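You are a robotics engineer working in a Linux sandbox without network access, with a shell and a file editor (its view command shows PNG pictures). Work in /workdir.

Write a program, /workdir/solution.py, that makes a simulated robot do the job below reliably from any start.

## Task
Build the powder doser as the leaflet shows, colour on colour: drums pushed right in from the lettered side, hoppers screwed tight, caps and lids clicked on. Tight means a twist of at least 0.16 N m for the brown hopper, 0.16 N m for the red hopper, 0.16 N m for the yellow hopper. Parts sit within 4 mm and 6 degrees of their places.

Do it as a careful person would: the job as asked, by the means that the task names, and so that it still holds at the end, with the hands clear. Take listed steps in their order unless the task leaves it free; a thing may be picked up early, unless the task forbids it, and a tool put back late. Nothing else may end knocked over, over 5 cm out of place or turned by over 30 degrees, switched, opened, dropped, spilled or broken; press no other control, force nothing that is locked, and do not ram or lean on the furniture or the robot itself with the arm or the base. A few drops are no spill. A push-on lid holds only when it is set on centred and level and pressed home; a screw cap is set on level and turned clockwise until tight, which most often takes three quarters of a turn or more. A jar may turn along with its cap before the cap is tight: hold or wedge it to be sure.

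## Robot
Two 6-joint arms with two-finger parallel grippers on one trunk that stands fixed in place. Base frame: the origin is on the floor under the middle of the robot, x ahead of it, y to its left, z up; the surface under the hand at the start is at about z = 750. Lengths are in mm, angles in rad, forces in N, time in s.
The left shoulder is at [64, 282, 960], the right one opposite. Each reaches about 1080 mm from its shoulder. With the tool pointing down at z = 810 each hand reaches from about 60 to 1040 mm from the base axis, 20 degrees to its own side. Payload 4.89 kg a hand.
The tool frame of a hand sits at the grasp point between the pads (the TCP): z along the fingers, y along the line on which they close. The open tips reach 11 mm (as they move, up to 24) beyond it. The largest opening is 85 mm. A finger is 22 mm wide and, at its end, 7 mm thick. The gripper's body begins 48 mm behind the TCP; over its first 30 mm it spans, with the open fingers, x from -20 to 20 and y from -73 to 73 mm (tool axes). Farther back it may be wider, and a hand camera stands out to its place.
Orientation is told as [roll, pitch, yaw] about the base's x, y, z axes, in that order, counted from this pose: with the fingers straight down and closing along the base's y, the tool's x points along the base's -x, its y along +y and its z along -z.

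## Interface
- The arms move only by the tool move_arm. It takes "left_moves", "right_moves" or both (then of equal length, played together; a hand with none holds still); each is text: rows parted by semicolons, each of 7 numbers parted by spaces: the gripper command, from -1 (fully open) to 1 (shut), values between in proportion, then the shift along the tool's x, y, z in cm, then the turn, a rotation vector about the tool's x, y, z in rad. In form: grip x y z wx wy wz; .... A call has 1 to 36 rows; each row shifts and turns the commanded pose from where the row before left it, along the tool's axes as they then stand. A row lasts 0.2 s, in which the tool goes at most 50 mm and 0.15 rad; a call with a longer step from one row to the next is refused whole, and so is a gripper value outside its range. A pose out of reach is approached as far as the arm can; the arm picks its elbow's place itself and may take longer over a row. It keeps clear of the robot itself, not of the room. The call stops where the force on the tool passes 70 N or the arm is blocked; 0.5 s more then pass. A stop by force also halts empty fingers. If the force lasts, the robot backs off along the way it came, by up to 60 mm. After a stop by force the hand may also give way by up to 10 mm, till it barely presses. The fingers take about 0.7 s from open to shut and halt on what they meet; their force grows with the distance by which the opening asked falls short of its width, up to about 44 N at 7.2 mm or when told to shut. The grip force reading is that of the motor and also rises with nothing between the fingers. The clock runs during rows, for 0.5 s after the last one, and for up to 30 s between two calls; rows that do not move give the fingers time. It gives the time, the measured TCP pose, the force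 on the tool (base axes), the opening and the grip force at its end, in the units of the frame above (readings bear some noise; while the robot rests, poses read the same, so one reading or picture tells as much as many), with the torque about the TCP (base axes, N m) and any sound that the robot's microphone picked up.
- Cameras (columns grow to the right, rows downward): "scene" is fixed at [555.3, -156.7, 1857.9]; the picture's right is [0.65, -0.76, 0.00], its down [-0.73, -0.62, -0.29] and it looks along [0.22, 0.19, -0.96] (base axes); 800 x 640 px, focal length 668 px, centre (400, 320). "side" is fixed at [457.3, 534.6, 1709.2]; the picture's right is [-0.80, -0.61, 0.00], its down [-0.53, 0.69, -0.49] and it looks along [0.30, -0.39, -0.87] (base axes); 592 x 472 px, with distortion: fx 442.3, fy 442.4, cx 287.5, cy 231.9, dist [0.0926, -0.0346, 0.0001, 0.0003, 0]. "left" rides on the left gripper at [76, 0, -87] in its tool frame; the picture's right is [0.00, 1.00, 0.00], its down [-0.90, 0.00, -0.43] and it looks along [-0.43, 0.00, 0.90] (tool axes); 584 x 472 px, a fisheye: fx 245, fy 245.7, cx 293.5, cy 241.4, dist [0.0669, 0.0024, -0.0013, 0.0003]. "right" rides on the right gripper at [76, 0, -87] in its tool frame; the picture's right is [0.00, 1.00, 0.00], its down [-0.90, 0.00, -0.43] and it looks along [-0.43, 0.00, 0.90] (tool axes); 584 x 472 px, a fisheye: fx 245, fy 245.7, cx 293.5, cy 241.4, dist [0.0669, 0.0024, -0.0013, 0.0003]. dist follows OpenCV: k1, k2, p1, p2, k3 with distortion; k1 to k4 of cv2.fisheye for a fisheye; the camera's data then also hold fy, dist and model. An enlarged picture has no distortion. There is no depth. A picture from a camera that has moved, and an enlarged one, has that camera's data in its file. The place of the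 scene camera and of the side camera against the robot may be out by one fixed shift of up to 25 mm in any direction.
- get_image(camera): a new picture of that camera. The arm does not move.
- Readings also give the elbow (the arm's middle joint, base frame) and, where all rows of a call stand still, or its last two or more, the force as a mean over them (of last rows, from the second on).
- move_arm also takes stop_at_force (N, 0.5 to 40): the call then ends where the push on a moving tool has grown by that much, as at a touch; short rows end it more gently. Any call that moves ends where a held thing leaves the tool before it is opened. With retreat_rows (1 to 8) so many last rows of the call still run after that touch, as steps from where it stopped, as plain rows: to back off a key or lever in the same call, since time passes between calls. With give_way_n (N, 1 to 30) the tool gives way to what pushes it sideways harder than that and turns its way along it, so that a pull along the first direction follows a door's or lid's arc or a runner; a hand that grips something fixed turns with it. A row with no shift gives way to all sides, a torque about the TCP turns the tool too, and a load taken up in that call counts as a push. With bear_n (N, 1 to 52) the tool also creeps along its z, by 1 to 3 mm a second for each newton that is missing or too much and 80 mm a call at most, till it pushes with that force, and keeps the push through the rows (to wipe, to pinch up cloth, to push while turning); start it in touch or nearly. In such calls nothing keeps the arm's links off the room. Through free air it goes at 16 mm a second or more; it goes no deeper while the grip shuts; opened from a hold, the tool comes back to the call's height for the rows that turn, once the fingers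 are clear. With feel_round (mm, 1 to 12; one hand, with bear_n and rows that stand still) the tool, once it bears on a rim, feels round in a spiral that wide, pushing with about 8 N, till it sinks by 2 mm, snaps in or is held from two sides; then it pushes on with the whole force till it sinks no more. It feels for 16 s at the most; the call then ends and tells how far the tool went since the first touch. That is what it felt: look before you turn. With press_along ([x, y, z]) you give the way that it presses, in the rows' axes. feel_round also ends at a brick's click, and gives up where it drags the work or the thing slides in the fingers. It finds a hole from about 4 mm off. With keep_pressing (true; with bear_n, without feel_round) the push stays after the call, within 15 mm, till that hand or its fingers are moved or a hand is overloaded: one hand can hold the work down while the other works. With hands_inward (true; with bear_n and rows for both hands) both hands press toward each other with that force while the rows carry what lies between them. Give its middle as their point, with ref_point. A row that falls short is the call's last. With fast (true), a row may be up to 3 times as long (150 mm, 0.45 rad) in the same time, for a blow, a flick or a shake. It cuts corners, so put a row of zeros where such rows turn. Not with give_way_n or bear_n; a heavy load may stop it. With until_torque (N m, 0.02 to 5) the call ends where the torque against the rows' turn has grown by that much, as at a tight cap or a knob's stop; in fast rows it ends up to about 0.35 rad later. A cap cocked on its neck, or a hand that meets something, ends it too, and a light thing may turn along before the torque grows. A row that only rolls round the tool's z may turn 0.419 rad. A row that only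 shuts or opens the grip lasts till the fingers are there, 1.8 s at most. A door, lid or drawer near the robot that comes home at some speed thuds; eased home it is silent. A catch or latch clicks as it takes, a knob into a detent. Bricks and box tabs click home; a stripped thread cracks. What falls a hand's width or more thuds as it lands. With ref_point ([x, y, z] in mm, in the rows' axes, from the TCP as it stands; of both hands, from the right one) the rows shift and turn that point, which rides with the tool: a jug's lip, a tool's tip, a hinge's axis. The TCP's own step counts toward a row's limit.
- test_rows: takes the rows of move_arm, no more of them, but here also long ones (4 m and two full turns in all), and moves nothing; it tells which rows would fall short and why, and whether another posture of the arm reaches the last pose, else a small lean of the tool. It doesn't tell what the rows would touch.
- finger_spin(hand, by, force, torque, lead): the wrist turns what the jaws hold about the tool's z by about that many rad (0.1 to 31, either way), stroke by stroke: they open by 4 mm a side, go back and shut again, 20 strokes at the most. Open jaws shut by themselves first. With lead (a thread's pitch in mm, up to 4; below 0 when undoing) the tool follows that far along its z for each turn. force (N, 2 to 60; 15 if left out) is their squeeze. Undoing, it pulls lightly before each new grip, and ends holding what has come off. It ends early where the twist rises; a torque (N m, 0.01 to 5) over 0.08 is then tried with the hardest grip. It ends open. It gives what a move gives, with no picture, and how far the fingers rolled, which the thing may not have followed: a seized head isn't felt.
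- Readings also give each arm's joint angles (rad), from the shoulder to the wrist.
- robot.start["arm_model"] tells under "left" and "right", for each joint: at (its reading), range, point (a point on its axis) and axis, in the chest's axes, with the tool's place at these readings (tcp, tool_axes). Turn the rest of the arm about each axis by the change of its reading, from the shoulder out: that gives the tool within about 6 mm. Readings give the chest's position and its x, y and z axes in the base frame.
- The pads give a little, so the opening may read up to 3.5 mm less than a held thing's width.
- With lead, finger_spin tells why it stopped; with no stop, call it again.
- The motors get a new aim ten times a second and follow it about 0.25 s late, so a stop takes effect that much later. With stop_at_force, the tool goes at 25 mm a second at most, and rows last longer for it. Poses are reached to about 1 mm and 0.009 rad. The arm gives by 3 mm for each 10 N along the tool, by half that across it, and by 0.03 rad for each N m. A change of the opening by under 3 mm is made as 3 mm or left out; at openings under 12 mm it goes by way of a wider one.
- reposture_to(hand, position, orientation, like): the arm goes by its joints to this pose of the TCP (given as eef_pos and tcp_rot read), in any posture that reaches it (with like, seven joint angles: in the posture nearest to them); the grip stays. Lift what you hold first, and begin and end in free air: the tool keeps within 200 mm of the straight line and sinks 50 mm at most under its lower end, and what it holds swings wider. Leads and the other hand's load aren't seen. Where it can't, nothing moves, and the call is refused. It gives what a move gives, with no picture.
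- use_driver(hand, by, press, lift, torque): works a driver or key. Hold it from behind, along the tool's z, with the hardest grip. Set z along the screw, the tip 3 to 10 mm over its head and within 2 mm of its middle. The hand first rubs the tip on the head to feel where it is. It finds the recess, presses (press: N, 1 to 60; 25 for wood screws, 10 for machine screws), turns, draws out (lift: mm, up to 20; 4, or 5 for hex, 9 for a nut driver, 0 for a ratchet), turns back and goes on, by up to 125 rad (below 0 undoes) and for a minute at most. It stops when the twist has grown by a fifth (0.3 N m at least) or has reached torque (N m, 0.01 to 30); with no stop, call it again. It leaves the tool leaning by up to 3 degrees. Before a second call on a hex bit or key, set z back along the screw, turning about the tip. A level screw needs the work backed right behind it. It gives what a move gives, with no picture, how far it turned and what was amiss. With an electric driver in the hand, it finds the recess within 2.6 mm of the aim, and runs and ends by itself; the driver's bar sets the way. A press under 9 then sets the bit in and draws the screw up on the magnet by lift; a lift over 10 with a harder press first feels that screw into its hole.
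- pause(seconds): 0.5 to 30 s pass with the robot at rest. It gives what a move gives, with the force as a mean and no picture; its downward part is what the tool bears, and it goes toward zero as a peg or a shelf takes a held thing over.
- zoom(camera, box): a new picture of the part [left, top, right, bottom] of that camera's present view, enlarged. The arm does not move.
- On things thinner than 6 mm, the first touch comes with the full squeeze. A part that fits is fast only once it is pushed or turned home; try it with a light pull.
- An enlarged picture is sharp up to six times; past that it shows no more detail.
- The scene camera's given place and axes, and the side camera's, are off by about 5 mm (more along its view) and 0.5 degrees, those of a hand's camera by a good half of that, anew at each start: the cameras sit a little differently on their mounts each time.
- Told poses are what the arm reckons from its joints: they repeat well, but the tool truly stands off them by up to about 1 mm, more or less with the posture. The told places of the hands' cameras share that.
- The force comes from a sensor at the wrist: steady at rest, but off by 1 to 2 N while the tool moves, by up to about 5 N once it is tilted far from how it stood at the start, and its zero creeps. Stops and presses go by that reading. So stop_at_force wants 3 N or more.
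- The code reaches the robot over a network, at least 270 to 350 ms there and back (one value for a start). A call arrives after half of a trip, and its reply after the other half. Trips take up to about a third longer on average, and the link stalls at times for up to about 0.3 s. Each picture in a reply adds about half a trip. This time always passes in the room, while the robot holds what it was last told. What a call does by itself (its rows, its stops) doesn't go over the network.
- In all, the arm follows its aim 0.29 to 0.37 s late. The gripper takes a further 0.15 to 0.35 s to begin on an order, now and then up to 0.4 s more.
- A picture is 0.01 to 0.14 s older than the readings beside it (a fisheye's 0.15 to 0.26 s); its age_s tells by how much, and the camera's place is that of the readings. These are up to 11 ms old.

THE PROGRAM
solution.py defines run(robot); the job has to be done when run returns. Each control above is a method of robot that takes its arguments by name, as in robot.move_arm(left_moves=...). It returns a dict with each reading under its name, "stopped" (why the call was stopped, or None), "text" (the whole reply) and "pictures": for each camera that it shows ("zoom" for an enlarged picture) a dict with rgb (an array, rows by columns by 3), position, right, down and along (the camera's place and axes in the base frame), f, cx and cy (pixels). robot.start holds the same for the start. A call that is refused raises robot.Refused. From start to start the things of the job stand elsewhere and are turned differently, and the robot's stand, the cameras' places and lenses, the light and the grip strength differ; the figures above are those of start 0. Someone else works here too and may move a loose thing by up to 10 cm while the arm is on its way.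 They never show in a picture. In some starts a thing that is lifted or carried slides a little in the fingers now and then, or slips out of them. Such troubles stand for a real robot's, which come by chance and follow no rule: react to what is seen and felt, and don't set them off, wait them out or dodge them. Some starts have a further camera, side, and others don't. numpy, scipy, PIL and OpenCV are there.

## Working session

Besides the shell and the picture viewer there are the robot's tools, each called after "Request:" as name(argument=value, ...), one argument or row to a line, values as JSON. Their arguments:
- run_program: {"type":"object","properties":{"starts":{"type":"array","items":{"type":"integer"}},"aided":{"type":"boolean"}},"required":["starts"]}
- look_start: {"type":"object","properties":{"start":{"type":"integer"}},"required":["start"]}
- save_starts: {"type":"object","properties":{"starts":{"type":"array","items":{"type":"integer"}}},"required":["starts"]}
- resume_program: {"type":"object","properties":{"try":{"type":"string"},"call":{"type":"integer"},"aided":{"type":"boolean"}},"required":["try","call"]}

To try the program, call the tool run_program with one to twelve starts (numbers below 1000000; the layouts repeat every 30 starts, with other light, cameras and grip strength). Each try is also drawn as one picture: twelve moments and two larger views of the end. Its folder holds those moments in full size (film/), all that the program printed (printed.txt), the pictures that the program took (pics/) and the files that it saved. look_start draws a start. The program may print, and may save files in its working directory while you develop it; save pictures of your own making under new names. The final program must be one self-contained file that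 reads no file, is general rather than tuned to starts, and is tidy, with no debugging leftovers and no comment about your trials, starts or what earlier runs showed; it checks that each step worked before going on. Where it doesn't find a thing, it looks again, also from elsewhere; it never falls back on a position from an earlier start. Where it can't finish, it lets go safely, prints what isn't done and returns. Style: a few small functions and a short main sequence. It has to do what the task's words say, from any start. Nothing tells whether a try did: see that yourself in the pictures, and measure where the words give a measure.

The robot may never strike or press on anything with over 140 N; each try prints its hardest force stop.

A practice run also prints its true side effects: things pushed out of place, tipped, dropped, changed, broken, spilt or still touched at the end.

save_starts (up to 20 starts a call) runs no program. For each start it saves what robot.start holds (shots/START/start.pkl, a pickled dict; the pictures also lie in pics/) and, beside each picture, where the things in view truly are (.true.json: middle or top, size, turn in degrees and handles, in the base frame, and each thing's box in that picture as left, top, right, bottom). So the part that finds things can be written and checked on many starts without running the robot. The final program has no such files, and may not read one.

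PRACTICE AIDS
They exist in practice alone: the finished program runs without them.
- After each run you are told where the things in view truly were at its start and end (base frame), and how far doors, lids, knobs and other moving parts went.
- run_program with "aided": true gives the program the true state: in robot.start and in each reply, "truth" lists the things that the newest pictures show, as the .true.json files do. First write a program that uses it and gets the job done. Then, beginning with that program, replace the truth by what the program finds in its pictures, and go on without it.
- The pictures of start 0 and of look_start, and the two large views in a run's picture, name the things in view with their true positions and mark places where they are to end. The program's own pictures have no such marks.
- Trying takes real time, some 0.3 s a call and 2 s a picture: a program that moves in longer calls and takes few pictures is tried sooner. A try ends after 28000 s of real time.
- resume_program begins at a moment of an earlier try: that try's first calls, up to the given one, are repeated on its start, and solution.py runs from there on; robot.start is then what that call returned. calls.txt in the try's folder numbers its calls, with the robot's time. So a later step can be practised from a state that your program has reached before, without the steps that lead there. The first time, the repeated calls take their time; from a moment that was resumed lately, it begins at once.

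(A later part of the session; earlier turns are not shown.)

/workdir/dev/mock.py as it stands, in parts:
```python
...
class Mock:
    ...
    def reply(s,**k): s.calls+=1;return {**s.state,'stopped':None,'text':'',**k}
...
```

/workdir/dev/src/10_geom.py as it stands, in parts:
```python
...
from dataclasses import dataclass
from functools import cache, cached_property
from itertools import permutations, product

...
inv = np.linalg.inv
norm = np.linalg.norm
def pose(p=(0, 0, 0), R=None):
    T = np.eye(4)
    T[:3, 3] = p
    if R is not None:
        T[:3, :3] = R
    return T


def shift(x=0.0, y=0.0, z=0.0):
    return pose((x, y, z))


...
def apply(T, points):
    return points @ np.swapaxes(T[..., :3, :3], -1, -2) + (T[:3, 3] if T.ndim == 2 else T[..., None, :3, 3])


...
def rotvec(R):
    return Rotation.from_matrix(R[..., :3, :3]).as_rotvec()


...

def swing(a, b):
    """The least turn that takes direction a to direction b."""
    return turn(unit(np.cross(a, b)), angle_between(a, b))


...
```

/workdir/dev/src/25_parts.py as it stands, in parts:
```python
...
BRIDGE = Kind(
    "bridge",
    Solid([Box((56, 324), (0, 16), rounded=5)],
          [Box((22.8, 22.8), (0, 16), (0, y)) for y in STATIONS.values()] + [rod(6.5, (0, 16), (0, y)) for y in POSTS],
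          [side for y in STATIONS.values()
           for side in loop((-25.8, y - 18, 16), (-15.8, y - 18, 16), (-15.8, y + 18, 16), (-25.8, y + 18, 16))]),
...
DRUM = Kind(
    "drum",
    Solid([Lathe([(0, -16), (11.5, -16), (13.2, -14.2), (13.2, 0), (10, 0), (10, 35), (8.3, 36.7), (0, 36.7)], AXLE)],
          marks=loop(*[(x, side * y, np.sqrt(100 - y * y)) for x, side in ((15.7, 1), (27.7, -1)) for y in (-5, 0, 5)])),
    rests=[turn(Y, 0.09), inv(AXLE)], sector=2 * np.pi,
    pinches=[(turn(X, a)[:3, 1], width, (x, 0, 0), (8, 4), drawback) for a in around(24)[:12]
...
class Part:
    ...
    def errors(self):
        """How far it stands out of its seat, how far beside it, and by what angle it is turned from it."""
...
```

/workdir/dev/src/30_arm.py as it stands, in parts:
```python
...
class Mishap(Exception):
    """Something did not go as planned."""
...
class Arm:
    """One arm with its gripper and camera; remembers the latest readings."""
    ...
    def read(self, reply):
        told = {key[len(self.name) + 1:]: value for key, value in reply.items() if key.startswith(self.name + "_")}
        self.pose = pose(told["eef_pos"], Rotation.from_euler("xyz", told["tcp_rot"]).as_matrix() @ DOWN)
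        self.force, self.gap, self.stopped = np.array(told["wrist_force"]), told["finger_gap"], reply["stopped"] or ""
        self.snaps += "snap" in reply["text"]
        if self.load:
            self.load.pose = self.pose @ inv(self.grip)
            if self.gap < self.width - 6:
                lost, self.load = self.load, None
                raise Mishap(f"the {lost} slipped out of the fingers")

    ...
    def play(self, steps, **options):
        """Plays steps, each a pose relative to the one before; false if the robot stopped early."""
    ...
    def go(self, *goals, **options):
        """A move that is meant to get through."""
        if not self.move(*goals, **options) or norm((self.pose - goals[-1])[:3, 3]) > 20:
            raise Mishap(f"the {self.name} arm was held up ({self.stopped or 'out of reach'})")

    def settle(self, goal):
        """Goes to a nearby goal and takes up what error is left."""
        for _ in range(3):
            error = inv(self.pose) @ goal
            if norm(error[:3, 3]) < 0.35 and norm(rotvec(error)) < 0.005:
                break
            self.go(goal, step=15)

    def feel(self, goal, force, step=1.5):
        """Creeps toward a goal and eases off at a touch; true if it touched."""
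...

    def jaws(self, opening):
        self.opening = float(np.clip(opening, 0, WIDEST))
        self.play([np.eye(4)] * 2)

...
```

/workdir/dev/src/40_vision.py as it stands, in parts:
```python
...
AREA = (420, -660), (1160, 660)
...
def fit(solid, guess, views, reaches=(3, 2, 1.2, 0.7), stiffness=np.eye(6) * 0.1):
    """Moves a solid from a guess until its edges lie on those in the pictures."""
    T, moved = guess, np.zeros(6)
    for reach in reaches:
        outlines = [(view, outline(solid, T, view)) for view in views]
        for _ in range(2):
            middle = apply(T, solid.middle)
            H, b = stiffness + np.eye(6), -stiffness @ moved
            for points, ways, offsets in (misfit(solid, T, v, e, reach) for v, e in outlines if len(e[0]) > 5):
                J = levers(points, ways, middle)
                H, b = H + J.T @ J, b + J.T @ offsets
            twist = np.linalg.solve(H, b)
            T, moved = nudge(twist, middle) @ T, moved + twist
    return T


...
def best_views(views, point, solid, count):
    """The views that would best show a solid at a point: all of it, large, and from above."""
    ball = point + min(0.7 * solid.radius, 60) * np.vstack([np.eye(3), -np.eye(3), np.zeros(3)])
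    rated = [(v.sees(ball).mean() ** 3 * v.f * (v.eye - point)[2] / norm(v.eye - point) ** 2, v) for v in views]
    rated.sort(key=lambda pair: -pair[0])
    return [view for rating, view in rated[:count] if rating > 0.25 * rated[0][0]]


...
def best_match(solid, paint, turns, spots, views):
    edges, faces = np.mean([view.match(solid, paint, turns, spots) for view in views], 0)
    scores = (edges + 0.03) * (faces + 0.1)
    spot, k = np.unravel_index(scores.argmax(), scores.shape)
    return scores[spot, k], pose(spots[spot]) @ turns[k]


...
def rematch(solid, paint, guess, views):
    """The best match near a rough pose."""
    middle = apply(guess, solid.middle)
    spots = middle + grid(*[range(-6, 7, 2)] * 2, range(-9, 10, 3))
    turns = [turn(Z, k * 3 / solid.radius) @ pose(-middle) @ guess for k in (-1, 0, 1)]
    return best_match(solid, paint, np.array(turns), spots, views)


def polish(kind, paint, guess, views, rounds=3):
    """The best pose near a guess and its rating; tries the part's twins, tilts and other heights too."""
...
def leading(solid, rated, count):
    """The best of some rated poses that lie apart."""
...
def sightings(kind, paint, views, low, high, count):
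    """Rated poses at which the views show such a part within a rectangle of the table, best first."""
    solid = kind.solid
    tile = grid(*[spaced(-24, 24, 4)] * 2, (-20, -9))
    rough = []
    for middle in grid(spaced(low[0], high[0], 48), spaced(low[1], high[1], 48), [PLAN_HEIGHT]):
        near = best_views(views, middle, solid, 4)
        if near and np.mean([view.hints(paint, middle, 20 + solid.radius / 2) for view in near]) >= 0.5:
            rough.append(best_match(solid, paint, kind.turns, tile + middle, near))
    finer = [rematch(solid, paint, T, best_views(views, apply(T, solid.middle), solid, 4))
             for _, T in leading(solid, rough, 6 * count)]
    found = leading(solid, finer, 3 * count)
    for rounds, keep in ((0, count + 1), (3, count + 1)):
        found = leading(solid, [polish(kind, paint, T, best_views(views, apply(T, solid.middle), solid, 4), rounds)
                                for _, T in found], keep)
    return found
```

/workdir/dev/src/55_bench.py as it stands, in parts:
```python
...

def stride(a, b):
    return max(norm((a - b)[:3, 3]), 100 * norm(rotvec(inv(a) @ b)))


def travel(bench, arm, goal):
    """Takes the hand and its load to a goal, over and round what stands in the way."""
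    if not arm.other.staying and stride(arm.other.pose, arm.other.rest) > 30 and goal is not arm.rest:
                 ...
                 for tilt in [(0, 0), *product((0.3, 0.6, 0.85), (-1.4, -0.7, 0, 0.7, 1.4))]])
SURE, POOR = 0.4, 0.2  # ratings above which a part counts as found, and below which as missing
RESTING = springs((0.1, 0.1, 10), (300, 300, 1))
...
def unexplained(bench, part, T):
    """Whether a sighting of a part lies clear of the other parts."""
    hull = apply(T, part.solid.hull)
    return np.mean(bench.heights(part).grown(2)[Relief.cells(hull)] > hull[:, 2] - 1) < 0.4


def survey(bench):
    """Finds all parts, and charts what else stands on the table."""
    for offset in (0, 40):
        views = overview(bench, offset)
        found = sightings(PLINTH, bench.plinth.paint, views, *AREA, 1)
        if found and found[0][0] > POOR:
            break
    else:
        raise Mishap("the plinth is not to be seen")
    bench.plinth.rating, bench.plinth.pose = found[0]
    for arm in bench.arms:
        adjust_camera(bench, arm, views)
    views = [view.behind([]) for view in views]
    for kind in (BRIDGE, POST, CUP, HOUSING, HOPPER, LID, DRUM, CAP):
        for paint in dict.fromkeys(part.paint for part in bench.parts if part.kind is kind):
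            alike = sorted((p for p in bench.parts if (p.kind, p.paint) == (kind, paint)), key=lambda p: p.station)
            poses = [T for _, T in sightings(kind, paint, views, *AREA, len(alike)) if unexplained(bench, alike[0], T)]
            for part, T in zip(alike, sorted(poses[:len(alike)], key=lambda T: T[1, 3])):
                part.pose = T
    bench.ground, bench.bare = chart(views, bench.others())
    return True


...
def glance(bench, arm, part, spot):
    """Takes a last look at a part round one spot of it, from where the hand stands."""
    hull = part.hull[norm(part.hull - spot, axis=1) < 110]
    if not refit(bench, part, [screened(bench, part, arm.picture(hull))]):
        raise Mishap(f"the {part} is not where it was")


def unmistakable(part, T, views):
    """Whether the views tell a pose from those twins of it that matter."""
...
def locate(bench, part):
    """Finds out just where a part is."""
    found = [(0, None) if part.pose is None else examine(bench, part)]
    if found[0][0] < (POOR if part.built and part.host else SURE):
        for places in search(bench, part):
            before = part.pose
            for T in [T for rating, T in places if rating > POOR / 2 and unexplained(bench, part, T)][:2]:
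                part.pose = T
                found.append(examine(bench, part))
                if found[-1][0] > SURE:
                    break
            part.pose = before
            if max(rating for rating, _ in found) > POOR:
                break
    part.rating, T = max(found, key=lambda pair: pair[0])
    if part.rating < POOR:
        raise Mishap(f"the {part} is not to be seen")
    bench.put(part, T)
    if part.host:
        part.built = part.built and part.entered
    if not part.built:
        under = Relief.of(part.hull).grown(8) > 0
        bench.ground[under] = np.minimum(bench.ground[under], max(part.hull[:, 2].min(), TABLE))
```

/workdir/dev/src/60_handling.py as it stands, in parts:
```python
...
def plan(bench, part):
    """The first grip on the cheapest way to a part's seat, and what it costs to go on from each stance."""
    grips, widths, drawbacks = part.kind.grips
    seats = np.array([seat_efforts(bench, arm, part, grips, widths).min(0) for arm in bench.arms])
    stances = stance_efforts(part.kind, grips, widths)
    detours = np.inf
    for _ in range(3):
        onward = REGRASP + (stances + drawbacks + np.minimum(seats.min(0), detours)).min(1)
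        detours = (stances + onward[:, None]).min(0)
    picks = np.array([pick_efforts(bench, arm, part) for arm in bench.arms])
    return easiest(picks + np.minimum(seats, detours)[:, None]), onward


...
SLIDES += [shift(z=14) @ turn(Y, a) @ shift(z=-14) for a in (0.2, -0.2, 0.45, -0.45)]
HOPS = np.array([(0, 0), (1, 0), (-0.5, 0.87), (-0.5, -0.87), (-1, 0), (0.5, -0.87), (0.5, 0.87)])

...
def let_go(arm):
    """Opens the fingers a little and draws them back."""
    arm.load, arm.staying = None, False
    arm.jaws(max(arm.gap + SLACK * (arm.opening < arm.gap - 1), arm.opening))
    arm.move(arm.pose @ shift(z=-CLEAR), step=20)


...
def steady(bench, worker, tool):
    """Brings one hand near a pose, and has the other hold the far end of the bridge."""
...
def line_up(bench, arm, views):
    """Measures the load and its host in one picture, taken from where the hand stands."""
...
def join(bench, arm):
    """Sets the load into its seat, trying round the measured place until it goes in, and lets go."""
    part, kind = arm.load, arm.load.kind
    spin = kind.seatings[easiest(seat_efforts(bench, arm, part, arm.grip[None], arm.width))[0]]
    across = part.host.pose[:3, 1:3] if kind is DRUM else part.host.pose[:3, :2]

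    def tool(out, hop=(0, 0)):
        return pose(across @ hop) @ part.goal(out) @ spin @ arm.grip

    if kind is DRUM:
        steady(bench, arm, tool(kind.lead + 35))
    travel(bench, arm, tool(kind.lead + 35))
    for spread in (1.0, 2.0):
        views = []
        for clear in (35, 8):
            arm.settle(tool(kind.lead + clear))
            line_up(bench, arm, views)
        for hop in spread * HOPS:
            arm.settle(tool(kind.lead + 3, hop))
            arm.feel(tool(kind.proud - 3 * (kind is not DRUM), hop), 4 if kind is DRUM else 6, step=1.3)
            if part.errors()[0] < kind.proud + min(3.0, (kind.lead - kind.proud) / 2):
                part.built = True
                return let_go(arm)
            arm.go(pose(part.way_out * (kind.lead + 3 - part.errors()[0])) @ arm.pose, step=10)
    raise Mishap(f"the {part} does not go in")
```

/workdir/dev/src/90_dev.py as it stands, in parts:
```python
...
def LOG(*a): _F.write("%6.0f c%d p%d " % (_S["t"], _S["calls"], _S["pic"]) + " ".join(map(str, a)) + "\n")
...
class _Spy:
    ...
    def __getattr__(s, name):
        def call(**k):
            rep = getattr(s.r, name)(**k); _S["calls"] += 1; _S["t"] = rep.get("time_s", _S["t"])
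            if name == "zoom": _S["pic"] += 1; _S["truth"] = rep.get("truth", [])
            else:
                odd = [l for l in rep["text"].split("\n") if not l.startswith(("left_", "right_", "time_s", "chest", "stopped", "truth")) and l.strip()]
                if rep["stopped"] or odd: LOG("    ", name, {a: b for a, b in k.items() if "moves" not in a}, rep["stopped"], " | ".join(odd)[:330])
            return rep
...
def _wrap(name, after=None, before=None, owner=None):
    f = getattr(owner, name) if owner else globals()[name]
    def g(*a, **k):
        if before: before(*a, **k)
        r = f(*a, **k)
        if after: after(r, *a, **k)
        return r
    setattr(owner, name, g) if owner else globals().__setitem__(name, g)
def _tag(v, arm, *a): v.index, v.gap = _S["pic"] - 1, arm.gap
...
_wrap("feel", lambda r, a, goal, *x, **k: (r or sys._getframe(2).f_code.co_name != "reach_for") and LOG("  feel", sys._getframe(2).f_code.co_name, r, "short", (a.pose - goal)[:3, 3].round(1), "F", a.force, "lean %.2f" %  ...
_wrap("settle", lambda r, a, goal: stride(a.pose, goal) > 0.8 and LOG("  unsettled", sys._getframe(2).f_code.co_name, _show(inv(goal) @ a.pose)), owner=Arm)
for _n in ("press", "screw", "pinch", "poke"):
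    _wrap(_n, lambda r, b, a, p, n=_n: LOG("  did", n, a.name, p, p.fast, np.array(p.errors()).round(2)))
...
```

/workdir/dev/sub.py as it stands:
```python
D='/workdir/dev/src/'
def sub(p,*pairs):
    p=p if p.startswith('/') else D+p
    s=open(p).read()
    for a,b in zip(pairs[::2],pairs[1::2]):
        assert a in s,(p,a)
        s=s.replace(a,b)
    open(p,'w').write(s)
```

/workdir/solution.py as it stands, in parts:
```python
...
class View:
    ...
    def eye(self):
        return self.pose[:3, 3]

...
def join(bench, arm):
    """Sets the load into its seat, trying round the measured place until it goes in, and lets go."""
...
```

View /tmp/m.png

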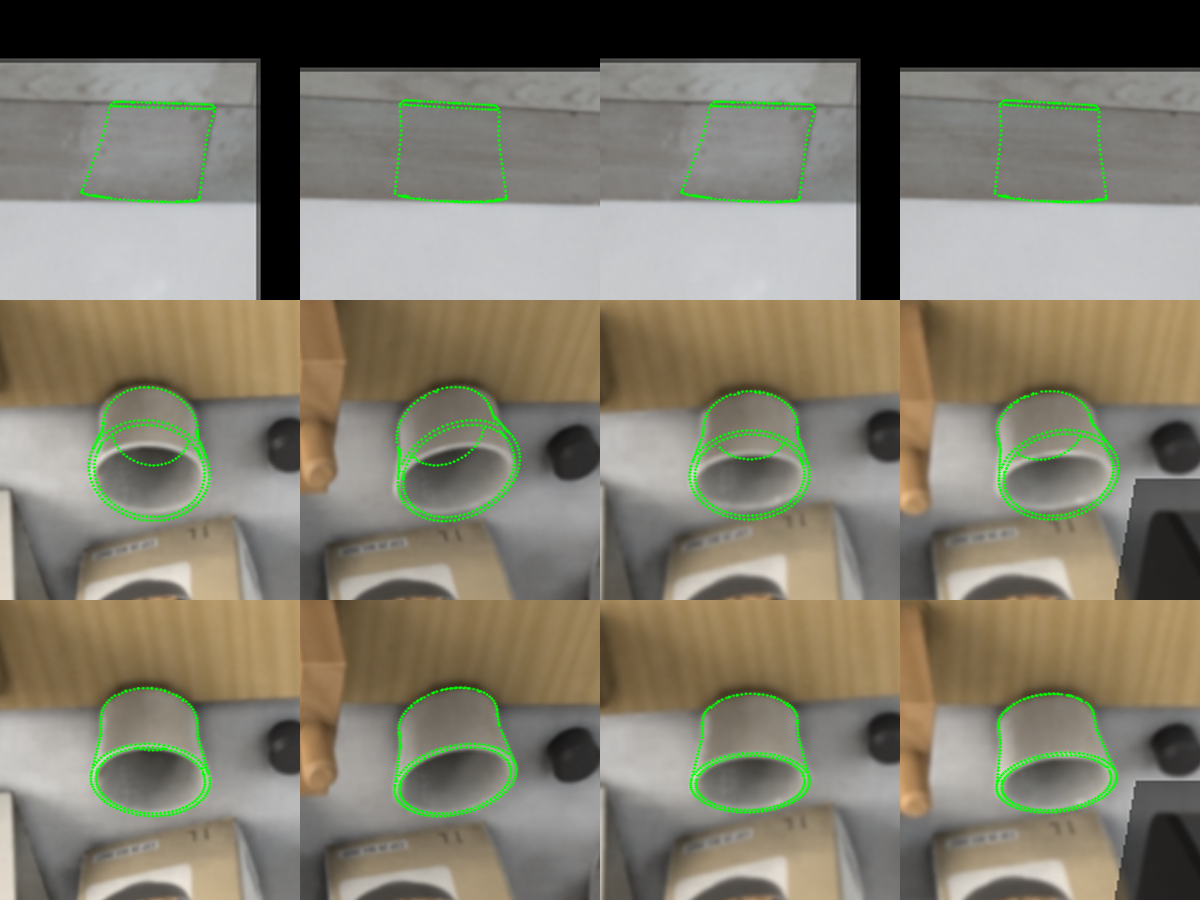

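```bash
cd /workdir; for s in 14 9 0 12; do echo == $s; grep -E "feel join|seat |STEP adv|MISHAP" runs/024_start$s/log.txt | grep -v "plinth is not\|cup is not" | cut -c1-170 | head -24; done
```

```text
== 14
   193 c94 p44 STEP advance cup 0.0 wall 279 cpu 70
   241 c121 p50   feel join True short [-0.3 -0.5  3.5] F [-0.1 -0.1  0.4] lean 0.01 [0.5  0.48 0.37]
   252 c127 p52   seat cup out/aside/angle [-0.34  0.78  0.86] fast True
   252 c127 p52 STEP advance cup 85.0 wall 333 cpu 71
   300 c156 p58   feel join False short [0.5 0.6 3.1] F [-1.1  0.5  4.3] lean 0.01 [0.08 0.77 0.22]
   310 c162 p60   seat cup out/aside/angle [-0.34  0.66  0.54] fast True
   310 c162 p60 STEP advance cup -85.0 wall 387 cpu 73
   357 c187 p66   feel join False short [0.2 0.1 3.5] F [-0.7 -0.6  4.4] lean 0.01 [0.53 0.3  0.45]
   367 c193 p68   seat cup out/aside/angle [-0.39  0.69  0.14] fast True
   367 c193 p68 STEP advance upright 145.0 wall 444 cpu 75
   418 c224 p74   feel join True short [-0.5  0.6 11.6] F [-1.4 -1.3 -0.3] lean 0.02 [8.57 0.76 0.1 ]
   426 c230 p74   feel join True short [-0.6  0.4 13. ] F [-0.6  0.7 -0.5] lean 0.02 [9.97 0.6  0.18]
   435 c236 p74   feel join True short [ 0.2 -0.5  4.7] F [-0.8 -0.1  0.3] lean 0.02 [1.67 0.47 0.12]
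   445 c242 p76   seat upright out/aside/angle [0.8  0.54 0.28] fast True
   445 c242 p76 STEP advance upright -145.0 wall 523 cpu 77
   496 c273 p82   feel join True short [-0.2 -0.1 13. ] F [-0.1  0.3 -0.6] lean 0.02 [9.99 0.22 0.24]
   503 c279 p82   feel join True short [-0.5 -0.5 13.4] F [-0.8 -0.3 -0.1] lean 0.02 [10.39  0.69  0.25]
   511 c285 p82   feel join True short [-0.5 -0.5 13.1] F [-0.2 -0.2 -0.3] lean 0.02 [10.09  1.08  0.25]
   520 c291 p82   feel join True short [0.5 0.4 5.3] F [-0.3  0.   0.5] lean 0.02 [2.29 0.47 0.25]
   530 c297 p84   seat upright out/aside/angle [1.37 0.66 0.33] fast True
   530 c297 p84 STEP advance bridge 0 wall 610 cpu 79
   628 c349 p96 MISHAP the bridge slipped out of the fingers
== 9
   225 c111 p47 STEP advance cup 0.0 wall 308 cpu 69
   273 c138 p53   feel join False short [-0.3  0.1  3.1] F [-1.7  1.1  4.5] lean 0.00 [0.1  0.35 0.14]
   284 c144 p55   seat cup out/aside/angle [-0.27  0.34  0.97] fast True
   284 c144 p55 STEP advance cup 85.0 wall 362 cpu 71
   336 c172 p61   feel join True short [0.1 0.  2.6] F [-0.2  1.1  0.6] lean 0.25 [-0.37  0.1   0.08]
   346 c178 p63   seat cup out/aside/angle [-0.29  0.22  0.83] fast True
   346 c178 p63 STEP advance cup -85.0 wall 420 cpu 73
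   394 c204 p69   feel join False short [0.3 0.2 3.2] F [-2.8  0.3  4.8] lean 0.01 [0.24 0.47 0.37]
   404 c210 p71   seat cup out/aside/angle [-0.36  0.74  0.42] fast True
   404 c210 p71 STEP advance upright 145.0 wall 476 cpu 75
   458 c241 p77   feel join True short [-0.  -0.3  4.3] F [ 0.5  0.5 -0.1] lean 0.01 [1.27 0.21 0.36]
   468 c247 p79   seat upright out/aside/angle [0.93 0.06 0.21] fast True
   468 c247 p79 STEP advance upright -145.0 wall 538 cpu 77
   521 c278 p85   feel join True short [0.9 0.3 3.2] F [0.2 1.1 0.4] lean 0.01 [0.18 0.88 0.2 ]
   532 c284 p87   seat upright out/aside/angle [0.44 0.32 0.28] fast True
   532 c284 p87 STEP advance bridge 0 wall 604 cpu 78
== 0
   352 c170 p59 STEP advance cup 0.0 wall 415 cpu 72
   402 c199 p65   feel join True short [-0.2 -0.3  3.3] F [ 0.3 -0.1  0.5] lean 0.01 [0.31 0.29 0.34]
   412 c205 p67   seat cup out/aside/angle [-0.27  0.19  0.8 ] fast True
   412 c205 p67 STEP advance cup 85.0 wall 475 cpu 73
== 12
   224 c111 p47 STEP advance cup 0.0 wall 301 cpu 71
   272 c139 p53   feel join True short [ 0.5 -0.4  3. ] F [-0.9  0.   0.3] lean 0.01 [0.02 0.62 0.18]
   282 c145 p55   seat cup out/aside/angle [-0.79  0.37  1.2 ] fast True
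   282 c145 p55 STEP advance cup 85.0 wall 354 cpu 72
   333 c175 p61   feel join True short [0.2 0.5 3.3] F [-0.5 -0.4  0.3] lean 0.02 [0.31 0.51 0.15]
   344 c181 p63   seat cup out/aside/angle [-0.18  0.69  0.43] fast True
   344 c181 p63 STEP advance cup -85.0 wall 413 cpu 74
   391 c210 p69   feel join True short [-0.2 -0.1  2.9] F [-0.3  0.2  0.5] lean 0.01 [-0.07  0.25  0.05]
   409 c217 p71   seat cup out/aside/angle [0.11 0.51 0.5 ] fast True
   409 c217 p71 STEP advance upright 145.0 wall 475 cpu 76
   461 c248 p77   feel join True short [-0.1 -0.3 10.3] F [-0.4  0.3 -1.7] lean 0.01 [7.34 0.3  0.33]
   469 c254 p77   feel join True short [ 0.3 -0.3 11.9] F [-0.4 -0.6 -0.2] lean 0.01 [8.94 1.41 0.27]
   477 c258 p77   feel join True short [ 0.4 -0.5  2.7] F [-0.5 -0.9  0. ] lean 0.00 [-0.27  0.45  0.41]
   487 c264 p79   seat upright out/aside/angle [0.79 0.7  0.29] fast True
   487 c264 p79 STEP advance upright -145.0 wall 555 cpu 78
   534 c292 p85   feel join True short [ 0.2  0.2 14.9] F [-0.1  0.3  0.2] lean 0.28 [11.93  0.34  0.23]
   542 c298 p85   feel join True short [ 0. -0. 15.] F [0.  0.1 0.1] lean 0.28 [12.01  0.94  0.31]
   549 c304 p85   feel join True short [-0.4 -0.4 14.3] F [-0.4 -2.3  0.5] lean 0.28 [11.34  0.98  0.48]
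   557 c310 p85   feel join True short [ 0.2 -0.1 14.3] F [-0.1 -0.2 -0.6] lean 0.28 [11.33  1.03  0.18]
   566 c316 p85   feel join True short [-0.1  0.2  6.1] F [ 0.  -0.5  0.6] lean 0.28 [3.13 1.08 0.08]
   574 c322 p85   feel join True short [-0.8  0.2 14.2] F [-0.3  0.8 -0.3] lean 0.28 [11.23  0.71  0.26]
   582 c328 p85   feel join True short [-0.5  0.1 14.5] F [-0.5  0.2 -1. ] lean 0.28 [11.53  1.    0.27]
   597 c340 p87   feel join True short [-0.8  0.2 14.3] F [-0.3  0.  -0.5] lean 0.28 [11.29  0.79  0.34]
   605 c346 p87   feel join True short [ 0.4 -0.5 14.8] F [-0.4  0.2  0. ] lean 0.29 [11.79  2.49  0.21]
```

```bash
cd /workdir && grep -v "joints allow" runs/024_start14/log.txt | awk '$2>="c212" && $2<="c226"' | cut -c1-260 | head -20; cat > dev/x_feel.py <<'EOF'
def run(robot):
    class A(Arm):
        def __init__(s, robot, name):
            s.robot, s.name, s.side = robot, name, 1
            s.load = None; s.opening = 0; s.snaps = 0
            s.read(robot.pause(seconds=0.5))
        def read(s, r):
            s.text = r["text"]; s.t = r["time_s"]; Arm.read(s, r)
    np.set_printoptions(suppress=True, linewidth=200, precision=2)
    a = A(robot, "left")
    home = a.pose
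    def rel(T=None): return "%s %s" % ((a.pose - (home if T is None else T))[:3, 3].round(2), np.degrees(rotvec(a.pose @ inv(home if T is None else T))).round(2))
    def odd(): return " | ".join(l for l in a.text.split("\n") if l.strip() and not l.startswith(("left", "right", "time_s", "chest", "truth")))[:420]
    print("home", home[:3, 3], a.gap)
    cmd = home.copy()
    for d, n in [((0, 0, 5), 2), ((0, 0, 0), 3), ((0, 0, 0), 3), ((.5, 0, 0), 1), ((.5, 0, 0), 1), ((.5, 0, 0), 1), ((0, .5, 0), 1), ((0, .5, 0), 1), ((0, .5, 0), 1), ((-1.5, -1.5, 0), 1), ((0, 0, 10), 5), ((0, 0, -10), 5), ((0, 0, 10), 5), ((0, 0, -10), 5), ((0, 0, -5), 3)]:
        new = pose(d) @ cmd
        a.play([pose((inv(cmd) @ new)[:3, 3] / n)] * n); cmd = new
        e1 = rel(cmd)
        a.read(robot.pause(seconds=0.6))
        print("step", d, "err", e1, "after pause", rel(cmd))
    for off, fr, bear in [((0, 0), 3, 10), ((1.5, 0), 3, 10), ((0, 1.5), 3, 10), ((-1.5, -1.5), 3, 10), ((-1, 1), 2, 10), ((1, -1), 2, 6), ((2.5, 1), 4, 10)]:
        start = shift(*off, 0) @ home
        a.go(start, step=10)
        t = a.t
        a.play([np.eye(4)] * 3, bear_n=bear, feel_round=fr, press_along=[float(v) for v in a.pose[:3, :3].T @ -Z])
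        print(off, fr, bear, "dt %.1f" % (a.t - t), rel(), a.force, odd())
        a.go(shift(z=home[2, 3] - a.pose[2, 3]) @ a.pose, step=5)
EOF
cat dev/src/10_geom.py dev/src/30_arm.py dev/x_feel.py > solution.py
```

```text
   406 c214 p72   unsettled join [ 0.7 -0.1  0.4] [-0.3 -0.5  0.3]
   406 c215 p73   in hand upright r0.52 slid [-0.1 -0.  -0.9] [ 0.1 -0.1 -0. ] true-err [0.9 0.7 0.1]
   406 c215 p73   refit plinth True r0.65/0.56 moved [-0.2  0.3 -0.3] 0.1 true-err [ 0.1  0.9 -0.4]
   411 c218 p73   unsettled join [ 0.2  1.1 -0.3] [ 0.1 -0.   0.2]
   411 c219 p74   in hand upright r0.53 slid [ 0.5  0.  -0.2] [ 0.  -0.1 -0. ] true-err [ 0.6  1.  -0. ]
   411 c219 p74   refit plinth True r0.67/0.56 moved [ 0.  -0.1 -0.3] 0.0 true-err [ 0.1  0.8 -0.7]
   415 c222 p74   unsettled join [-0.6  0.5  0.3] [-0.4 -0.3 -0.2]
   418 c224 p74   feel join True short [-0.5  0.6 11.6] F [-1.4 -1.3 -0.3] lean 0.02 [8.57 0.76 0.1 ]
```

Request:
resume_program(
  try="024_start14",
  call=223,
  aided=true,
)

```text
start 14: the program ran to its end; ended at 560 s after 52 calls; force stops 0; side effects: doser post0 is still touched; picture: runs/025_start14/film.png
truly, at the start (base frame, mm): doser plinth middle [695.0, 50.0, 758.0], turned -90.0 degrees; doser bridge middle [819.0, 44.0, 758.0], turned -87.0 degrees; beech upright middle [818.0, 268.0, 813.0], turned -88.0 degrees; beech upright middle [805.0, -165.0, 813.0], turned -90.0 degrees; portion cup middle [618.0, 272.0, 778.0], turned -88.0 degrees; brown valve housing middle [557.0, 160.0, 779.0], turned 74.0 degrees; dosing drum middle [616.0, 357.0, 776.0], turned -88.0 degrees; portion cup middle [525.0, 267.0, 768.0], turned -13.0 degrees; red valve housing middle [587.0, -52.0, 779.0], turned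 40.0 degrees; dosing drum middle [574.0, -186.0, 771.0], turned 61.0 degrees; portion cup middle [869.0, -239.0, 768.0], turned -56.0 degrees; yellow valve housing middle [879.0, -320.0, 779.0], turned 29.0 degrees; dosing drum middle [605.0, -295.0, 776.0], turned -90.0 degrees; black locking cap middle [833.0, 360.0, 768.0], turned 143.0 degrees; black locking cap middle [782.0, -263.0, 768.0], turned -58.0 degrees; brown hopper middle [871.0, 460.0, 782.0], turned -20.0 degrees
truly, at the end (base frame, mm): doser plinth middle [693.0, 49.0, 758.0], turned -89.0 degrees; doser bridge middle [819.0, 44.0, 758.0], turned -87.0 degrees; beech upright middle [692.0, 195.0, 819.0], turned -90.0 degrees; beech upright middle [805.0, -165.0, 813.0], turned -90.0 degrees; portion cup middle [692.0, 135.0, 774.0], turned -109.0 degrees; brown valve housing middle [557.0, 160.0, 779.0], turned 74.0 degrees; dosing drum middle [616.0, 357.0, 776.0], turned -88.0 degrees; portion cup middle [694.0, 50.0, 774.0], turned -37.0 degrees; red valve housing middle [587.0, -52.0, 779.0], turned 40.0 degrees; dosing drum middle [574.0, -186.0, 771.0], turned 61.0 degrees; portion cup middle [695.0, -37.0, 774.0], turned 10.0 degrees; yellow valve housing middle [879.0, -320.0, 779.0], turned 29.0 degrees; dosing drum middle [605.0, -295.0, 776.0], turned -90.0 degrees; black locking cap middle [833.0, 360.0, 768.0], turned 143.0 degrees; black locking cap middle [782.0, -263.0, 768.0], turned -58.0 degrees; brown hopper middle [871.0, 460.0, 782.0], turned -20.0 degrees
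 0.29 -0.17  0.01]
step (0.5, 0, 0) err [-0.3 -0.1  0. ] [ 0.29 -0.17  0.01] after pause [-0.3 -0.1  0. ] [ 0.29 -0.17  0.01]
step (0, 0.5, 0) err [0.2 0.5 0. ] [ 0.29 -0.17  0.01] after pause [0.2 0.5 0. ] [ 0.29 -0.17  0.01]
step (0, 0.5, 0) err [0.2 0.  0. ] [ 0.29 -0.17  0.01] after pause [0.2 0.  0. ] [ 0.29 -0.17  0.01]
step (0, 0.5, 0) err [0.5 0.6 0.7] [ 0.29 -0.17  0.01] after pause [0.6 0.6 0.7] [ 0.29 -0.17  0.01]
step (-1.5, -1.5, 0) err [0.2 0.2 0.5] [ 0.29 -0.17  0.01] after pause [0.1 0.2 0.4] [ 0.29 -0.17  0.01]
step (0, 0, 10) err [-0.3  0.7  0.1] [ 0.29 -0.17  0.01] after pause [-0.3  0.7  0.1] [ 0.29 -0.17  0.01]
step (0, 0, -10) err [ 0.2  0.4 -0.3] [ 0.29 -0.17  0.01] after pause [0.2 0.4 0. ] [ 0.29 -0.17  0.01]
step (0, 0, 10) err [-0.2  0.5  0.6] [ 0.29 -0.17  0.01] after pause [-0.2  0.5  0.5] [ 0.29 -0.17  0.01]
step (0, 0, -10) err [0.2 0.4 0.2] [ 0.29 -0.17  0.01] after pause [0.2 0.4 0.4] [ 0.29 -0.17  0.01]
step (0, 0, -5) err [0.  0.3 1.2] [ 0.17 -0.11  0.  ] after pause [0.  0.2 1.1] [ 0.23 -0.17  0.06]
(0, 0) 3 10 dt 18.0 [-1.5 -1.  -7.7] [0.69 0.23 0.41] [-3.9  4.3  7.7] the left tool went since the first touch: [-2.1, -0.8, -0.6]
(1.5, 0) 3 10 dt 7.0 [-2.1 -0.3 -7.5] [-0.18 -1.37 -0.41] [-1.1  1.8 -0.4] the left tool went since the first touch: [-3.3, 0.4, 0.4] | stopped in row 3 (left hand): it sank and bears again, or is held from two sides; the commanded pose is now the measured one
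(0, 1.5) 3 10 dt 4.0 [-1.   0.1 -8. ] [ 0.   -0.06  0.4 ] [-0.5  0.6  0.8] the left tool went since the first touch: [-0.9, -0.5, -8.4] | stopped in row 3 (left hand): it sank and bears again, or is held from two sides; the commanded pose is now the measured one
(-1.5, -1.5) 3 10 dt 18.6 [-4.1 -1.4 -8.4] [-0.17 -0.    0.91] [2.1 5.4 7.1] the left tool went since the first touch: [-2.9, -0.4, -0.6]
(-1, 1) 2 10 dt 18.5 [-1.7 -0.8 -8.8] [-0.39 -0.98  1.31] [3.1 0.1 7.7] the left tool went since the first touch: [0.8, 0.1, -0.5]
(1, -1) 2 6 dt 6.9 [-1.5 -0.2 -8.1] [-0.8   0.34  0.51] [-0.8  0.4  0.4] the left tool went since the first touch: [-2.8, 0.2, -9.2] | stopped in row 3 (left hand): it sank and bears again, or is held from two sides; the commanded pose is now the measured one
(2.5, 1) 4 10 dt 7.2 [-3.5 -0.2 -9.6] [-0.57 -3.61  0.37] [-0.3  0.4  0.6] the left tool went since the first touch: [-3.8, -0.1, -10.2] | stopped in row 3 (left hand): it sank and bears again, or is held from two sides; the commanded pose is now the measured one
```

```bash
cd /workdir && head -8 runs/025_start14/printed.txt | cut -c1-200
```

```text
home [694.3 196.  835.6] 16.0
step (0, 0, 5) err [0.2 0.5 0.2] [ 0.29 -0.17  0.01] after pause [0.2 0.4 0. ] [ 0.29 -0.17  0.01]
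step (0, 0, 0) err [0.2 0.4 0.1] [ 0.29 -0.17  0.01] after pause [0.2 0.4 0.1] [ 0.29 -0.17  0.01]
step (0, 0, 0) err [0.2 0.4 0.1] [ 0.29 -0.17  0.01] after pause [0.2 0.4 0.1] [ 0.29 -0.17  0.01]
step (0.5, 0, 0) err [-0.3  0.4  0.1] [ 0.29 -0.17  0.01] after pause [-0.3  0.4  0.1] [ 0.29 -0.17  0.01]
step (0.5, 0, 0) err [ 0.1 -0.1 -0.1] [ 0.29 -0.17  0.01] after pause [ 0.2 -0.1  0. ] [ 0.29 -0.17  0.01]
step (0.5, 0, 0) err [-0.3 -0.1  0. ] [ 0.29 -0.17  0.01] after pause [-0.3 -0.1  0. ] [ 0.29 -0.17  0.01]
step (0, 0.5, 0) err [0.2 0.5 0. ] [ 0.29 -0.17  0.01] after pause [0.2 0.5 0. ] [ 0.29 -0.17  0.01]
```

```bash
cd /workdir && python - <<'EOF'
s=open('dev/x_feel.py').read()
a=s.index('    print("home"');b=s.index('    for off, fr')
s=s[:a]+'    print(home[:3,3]);home=shift(z=842-home[2,3])@home; a.go(home,step=5)\n'+s[b:]
s=s.replace('[((0, 0), 3, 10), ((1.5, 0), 3, 10), ((0, 1.5), 3, 10), ((-1.5, -1.5), 3, 10), ((-1, 1), 2, 10), ((1, -1), 2, 6), ((2.5, 1), 4, 10)]','[((0, 0), 3, 10), ((1.5, 0), 3, 10), ((0, 1.5), 3, 10), ((-1.5, -1.5), 3, 10), ((-1, 1), 2, 10), ((1, -1), 2, 10), ((2.5, 1), 4, 10), ((0, -1.5), 3, 14), ((-1.5, 0), 3, 14), ((1,1), 3, 14)]')
s=s.replace('        a.go(shift(z=home','        a.read(robot.pause(seconds=0.6)); print("    after", rel(), a.force)\n        a.go(shift(z=home').replace('[:420]','[:330].replace("the commanded pose is now the measured one","SYNC")')
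open('dev/x_feel.py','w').write(s)
EOF
cat dev/src/10_geom.py dev/src/30_arm.py dev/x_feel.py > solution.py
```

```text
(no output)
```

Request:
resume_program(
  try="024_start14",
  call=223,
)

```text
start 14: the program ran to its end; ended at 569 s after 42 calls; force stops 0; side effects: doser post0 is still touched; picture: runs/026_start14/film.png
truly, at the start (base frame, mm): doser plinth middle [695.0, 50.0, 758.0], turned -90.0 degrees; doser bridge middle [819.0, 44.0, 758.0], turned -87.0 degrees; beech upright middle [818.0, 268.0, 813.0], turned -88.0 degrees; beech upright middle [805.0, -165.0, 813.0], turned -90.0 degrees; portion cup middle [618.0, 272.0, 778.0], turned -88.0 degrees; brown valve housing middle [557.0, 160.0, 779.0], turned 74.0 degrees; dosing drum middle [616.0, 357.0, 776.0], turned -88.0 degrees; portion cup middle [525.0, 267.0, 768.0], turned -13.0 degrees; red valve housing middle [587.0, -52.0, 779.0], turned 40.0 degrees; dosing drum middle [574.0, -186.0, 771.0], turned 61.0 degrees; portion cup middle [869.0, -239.0, 768.0], turned -56.0 degrees; yellow valve housing middle [879.0, -320.0, 779.0], turned 29.0 degrees; dosing drum middle [605.0, -295.0, 776.0], turned -90.0 degrees; black locking cap middle [833.0, 360.0, 768.0], turned 143.0 degrees; black locking cap middle [782.0, -263.0, 768.0], turned -58.0 degrees; brown hopper middle [871.0, 460.0, 782.0], turned -20.0 degrees
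truly, at the end (base frame, mm): doser plinth middle [693.0, 51.0, 758.0], turned -89.0 degrees; doser bridge middle [819.0, 44.0, 758.0], turned -87.0 degrees; beech upright middle [691.0, 195.0, 825.0], turned -90.0 degrees; beech upright middle [805.0, -165.0, 813.0], turned -90.0 degrees; portion cup middle [693.0, 136.0, 774.0], turned -109.0 degrees; brown valve housing middle [557.0, 160.0, 779.0], turned 74.0 degrees; dosing drum middle [616.0, 357.0, 776.0], turned -88.0 degrees; portion cup middle [693.0, 51.0, 774.0], turned -36.0 degrees; red valve housing middle [587.0, -52.0, 779.0], turned 40.0 degrees; dosing drum middle [574.0, -186.0, 771.0], turned 61.0 degrees; portion cup middle [695.0, -35.0, 774.0], turned 10.0 degrees; yellow valve housing middle [879.0, -320.0, 779.0], turned 29.0 degrees; dosing drum middle [605.0, -295.0, 776.0], turned -90.0 degrees; black locking cap middle [833.0, 360.0, 768.0], turned 143.0 degrees; black locking cap middle [782.0, -263.0, 768.0], turned -58.0 degrees; brown hopper middle [871.0, 460.0, 782.0], turned -20.0 degrees
  after [ -3.4   0.5 -14.2] [-0.29  0.06  0.4 ] [ 2.7 -2.4  3.3]
(1.5, 0) 3 10 dt 17.9 [-1.3 -2.1 -5.1] [-0.52 -0.28 -0.98] [ 1.9 -2.   7.2] the left tool went since the first touch: [-2.9, -1.7, 0.0]
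    after [-1.4 -2.  -5.1] [-0.4  -0.17 -1.1 ] [ 1.5 -1.3  7.5]
(0, 1.5) 3 10 dt 6.8 [ -3.4   0.3 -14.5] [0.23 0.11 0.4 ] [0.  0.7 0.8] the left tool went since the first touch: [-3.7, -0.9, -9.5] | stopped in row 3 (left hand): it sank and bears again, or is held from two sides; SYNC
    after [ -3.4   0.3 -14.5] [0.23 0.11 0.4 ] [-0.1  0.5  0.6]
(-1.5, -1.5) 3 10 dt 5.5 [ -2.6   0.1 -14.5] [0.29 0.12 0.69] [-0.6  1.   0.5] the left tool went since the first touch: [-0.9, 1.3, -9.0] | stopped in row 3 (left hand): it sank and bears again, or is held from two sides; SYNC
    after [ -2.6   0.2 -14.5] [0.29 0.12 0.69] [-0.3  1.1  0. ]
(-1, 1) 2 10 dt 4.6 [ -2.3   0.2 -14.5] [-0.    0.29  0.29] [-0.3  0.7 -0.1] the left tool went since the first touch: [-1.1, -0.5, -9.2] | stopped in row 3 (left hand): it sank and bears again, or is held from two sides; SYNC
    after [ -2.3   0.2 -14.5] [-0.    0.23  0.29] [-0.1  0.5  0.1]
(1, -1) 2 10 dt 17.9 [ 2.  -1.1 -5.4] [ 0.17 -0.29 -1.2 ] [-1.4  3.6  8. ] the left tool went since the first touch: [0.6, -0.1, -0.1]
    after [ 2.1 -1.2 -5.4] [ 0.17 -0.29 -1.2 ] [-1.   2.7  5.9]
(2.5, 1) 4 10 dt 14.2 [ -3.5   0.5 -14.9] [-0.29 -0.    0.28] [-0.3  0.4  0.8] the left tool went since the first touch: [-6.4, -0.2, -9.8] | stopped in row 3 (left hand): it sank and bears again, or is held from two sides; SYNC
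    after [ -3.4   0.4 -14.9] [-0.29 -0.    0.28] [-0.4  0.4  0.5]
(0, -1.5) 3 14 dt 7.5 [ -2.7   0.2 -15.3] [-0.29  0.23  0.51] [0.3 0.7 0.4] the left tool went since the first touch: [-3.0, 1.8, -9.7] | stopped in row 3 (left hand): it sank and bears again, or is held from two sides; SYNC
    after [ -2.7   0.2 -15.3] [-0.29  0.29  0.51] [-0.1  0.7  0.1]
(-1.5, 0) 3 14 dt 4.8 [ -2.9   0.5 -15.8] [-0.11  0.11  0.11] [-0.8  1.3  1.3] the left tool went since the first touch: [-1.5, 0.6, -9.6] | stopped in row 3 (left hand): it sank and bears again, or is held from two sides; SYNC
    after [ -2.9   0.5 -15.8] [-0.11  0.11  0.11] [0.2 1.3 0.1]
(1, 1) 3 14 dt 9.7 [ -3.4  -0.2 -15.9] [0.52 0.23 0.35] [-0.6  0.9  1.5] the left tool went since the first touch: [-4.3, -1.1, -9.7] | stopped in row 3 (left hand): it sank and bears again, or is held from two sides; SYNC
    after [ -3.3  -0.2 -15.9] [0.4  0.23 0.35] [0.2 0.3 0.3]
```

```bash
cd /workdir
tail -qn1 runs/024_start*/log.txt; grep -rh "heard" runs/*/printed.txt | cut -c1-200 | sort | uniq -c | sort -rn | head -5; grep -h "heard" runs/024*/log.txt | cut -c1-250 | head -3
python - <<'EOF'
exec(open('/workdir/dev/sub.py').read())
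sub('10_geom.py','permutations, product','product')
sub('40_vision.py','''            rough.append(best_match(solid, paint, kind.turns, tile + middle, near))
    finer = [rematch(solid, paint, T, best_views(views, apply(T, solid.middle), solid, 4))
             for _, T in leading(solid, rough, 6 * count)]
    found = leading(solid, finer, 3 * count)
    for rounds, keep in ((0, count + 1), (3, count + 1)):
        found = leading(solid, [polish(kind, paint, T, best_views(views, apply(T, solid.middle), solid, 4), rounds)
                                for _, T in found], keep)
    return found
''','''            rough.append(best_match(solid, paint, kind.turns, tile + middle, near))
    found = leading(solid, rough, 8 * count)
    for keep, refine in ((3 * count + 1, partial(rematch, solid, paint)),
                         (count + 2, partial(polish, kind, paint, rounds=0)), (count + 2, partial(polish, kind, paint))):
        rated = []
        for _, guess in found:
            near = best_views(views, apply(guess, solid.middle), solid, 4) or views[:1]
            rating, T = refine(guess, near)
            rated.append((rating * min(len(near) / 3, 1), T))
        found = leading(solid, rated, keep)
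    return found
''')
sub('10_geom.py','import cache, cached_property','import cache, cached_property, partial')
sub('30_arm.py','''        for _ in range(3):
            error = inv(self.pose) @ goal
            if norm(error[:3, 3]) < 0.35 and norm(rotvec(error)) < 0.005:
                break
            self.go(goal, step=15)
''','''        for _ in range(2):
            if stride(self.pose, goal) > 1.1:
                self.go(goal, step=15)
''','''    def jaws(self''','''    def wriggle(self, way):
        """Bears along a way and feels round in a spiral, till what it holds sinks in."""
        self.play([np.eye(4)] * 3, bear_n=10, feel_round=3, press_along=(way @ self.pose[:3, :3]).tolist())

    def jaws(self''','self.snaps += "snap" in reply["text"]','self.snaps += any("heard" in row and "snap" in row for row in reply["text"].splitlines())')
sub('55_bench.py','''def stride(a, b):
    return max(norm((a - b)[:3, 3]), 100 * norm(rotvec(inv(a) @ b)))


''','',
'SURE, POOR = 0.4, 0.2  # ratings above which a part counts as found, and below which as missing',
'SURE, FAIR, POOR = 0.4, 0.3, 0.2  # ratings of how well pictures bear out a part',
'''            poses = [T for _, T in sightings(kind, paint, views, *AREA, len(alike)) if unexplained(bench, alike[0], T)]
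            for part, T in zip(alike, sorted(poses[:len(alike)], key=lambda T: T[1, 3])):
                part.pose = T
''','''            found = [f for f in sightings(kind, paint, views, *AREA, len(alike)) if unexplained(bench, alike[0], f[1])]
            for part, sighting in zip(alike, sorted(found[:len(alike)], key=lambda f: f[1][1, 3])):
                part.rating, part.pose = sighting
''','''        raise Mishap(f"the {part} is not where it was")


def unmistakable''','''        part.rating = 0.0
        raise Mishap(f"the {part} is not where it was")


def unmistakable''','''            if max(rating for rating, _ in found) > POOR:
''','''            if max(rating for rating, _ in found) > (FAIR if part.rating else SURE):
''')
sub('10_geom.py','''def swing(a, b):''','''def stride(a, b):
    """How far apart two poses are; 0.01 rad counts as a millimetre."""
    return max(norm((a - b)[:3, 3]), 100 * norm(rotvec(inv(a) @ b)))


def swing(a, b):''')
s=open(D+'60_handling.py').read()
a=s.index('    if kind is DRUM:\n        steady(bench, arm, tool(')
s=s[:a]+'''    def sunk():
        return part.errors()[0] < kind.proud + min(3.0, (kind.lead - kind.proud) / 2)

    outlook = tool(kind.lead + 35, (-75 * (kind is BRIDGE), 0))
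    if kind is DRUM:
        steady(bench, arm, outlook)
    for hops in HOPS:
        views = []
        travel(bench, arm, outlook)
        line_up(bench, arm, views)
        arm.go(tool(kind.lead + 25), tool(kind.lead + 8), step=20)
        line_up(bench, arm, views)
        for hop in hops:
            arm.settle(tool(kind.lead + 3, hop))
            arm.feel(tool(kind.proud - 3 * (kind is not DRUM), hop), 4 if kind is DRUM else 6, step=1.3)
            if not sunk() and kind is not DRUM:
                arm.wriggle(-part.way_out)
            if sunk():
                part.built = True
                return let_go(arm)
            arm.go(pose(part.way_out * (kind.lead + 4 - part.errors()[0])) @ arm.pose, step=10)
    raise Mishap(f"the {part} does not go in")
'''
s=s.replace('HOPS = np.array([(0, 0), (1, 0), (-0.5, 0.87), (-0.5, -0.87), (-1, 0), (0.5, -0.87), (0.5, 0.87)])','HOPS = np.array([[(0, 0), (1.5, 0), (-1.5, 0)], [(0, 0), (0, 1.5), (0, -1.5)], [(2, 2), (-2, 0), (1, -2)]])')
open(D+'60_handling.py','w').write(s)
sub('90_dev.py','''"stopped", "truth")) and l.strip()]''','''"stopped", "truth")) and l.strip() and "joints allow" not in l and "commanded pose now lies" not in l]''',
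'if rep["stopped"] or odd: LOG','if (rep["stopped"] and "stop_at_force" not in k) or odd: LOG',
'''    setattr(owner, name, g) if''','''    g.__name__ = name
    setattr(owner, name, g) if''','stride(a.pose, goal) > 0.8 and','stride(a.pose, goal) > 1.5 and',
'''for _n in ("press",''','''_wrap("wriggle", lambda r, a, w: LOG("  wriggle", np.array(a.load.errors()) * [1, 1, 57.3]), owner=Arm)
for _n in ("press",''')
EOF
grep -v "joints allow" runs/024_start14/log.txt | grep "^ *[0-9]* c[0-9]* p[0-9]*      " | cut -c20-400 | sort | uniq -c | sort -rn | head -3; grep "stop_at_force" runs/024_start14/log.txt | head -2 | cut -c1-500
```

```text
   947 c423 p167 END wall 915 cpu 111 mem 303
  1194 c669 p159 END wall 1241 cpu 97 mem 304
  1076 c591 p156 END wall 1132 cpu 97 mem 304
  1069 c581 p157 END wall 1147 cpu 94 mem 303
      4    TEXT ['heard: snap']
   628 c349 p96      move_arm {} stopped in row 5 (left hand): the held thing left the tool; the commanded pose is now the measured one left joints allow a turn about the tool's z of: [1.92, -4.189] | heard: thud
   215 c104 p47      move_arm {'stop_at_force': 5} None left joints allow a turn about the tool's z of: [3.142, -2.967]
   240 c120 p50      move_arm {'stop_at_force': 6} stopped in row 13 (left hand): the force on the tool changed by as much as was asked; the commanded pose now lies on the row's line, as far along as the tool got left joints allow a turn about the tool's z of: [3.142, -2.967]
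```

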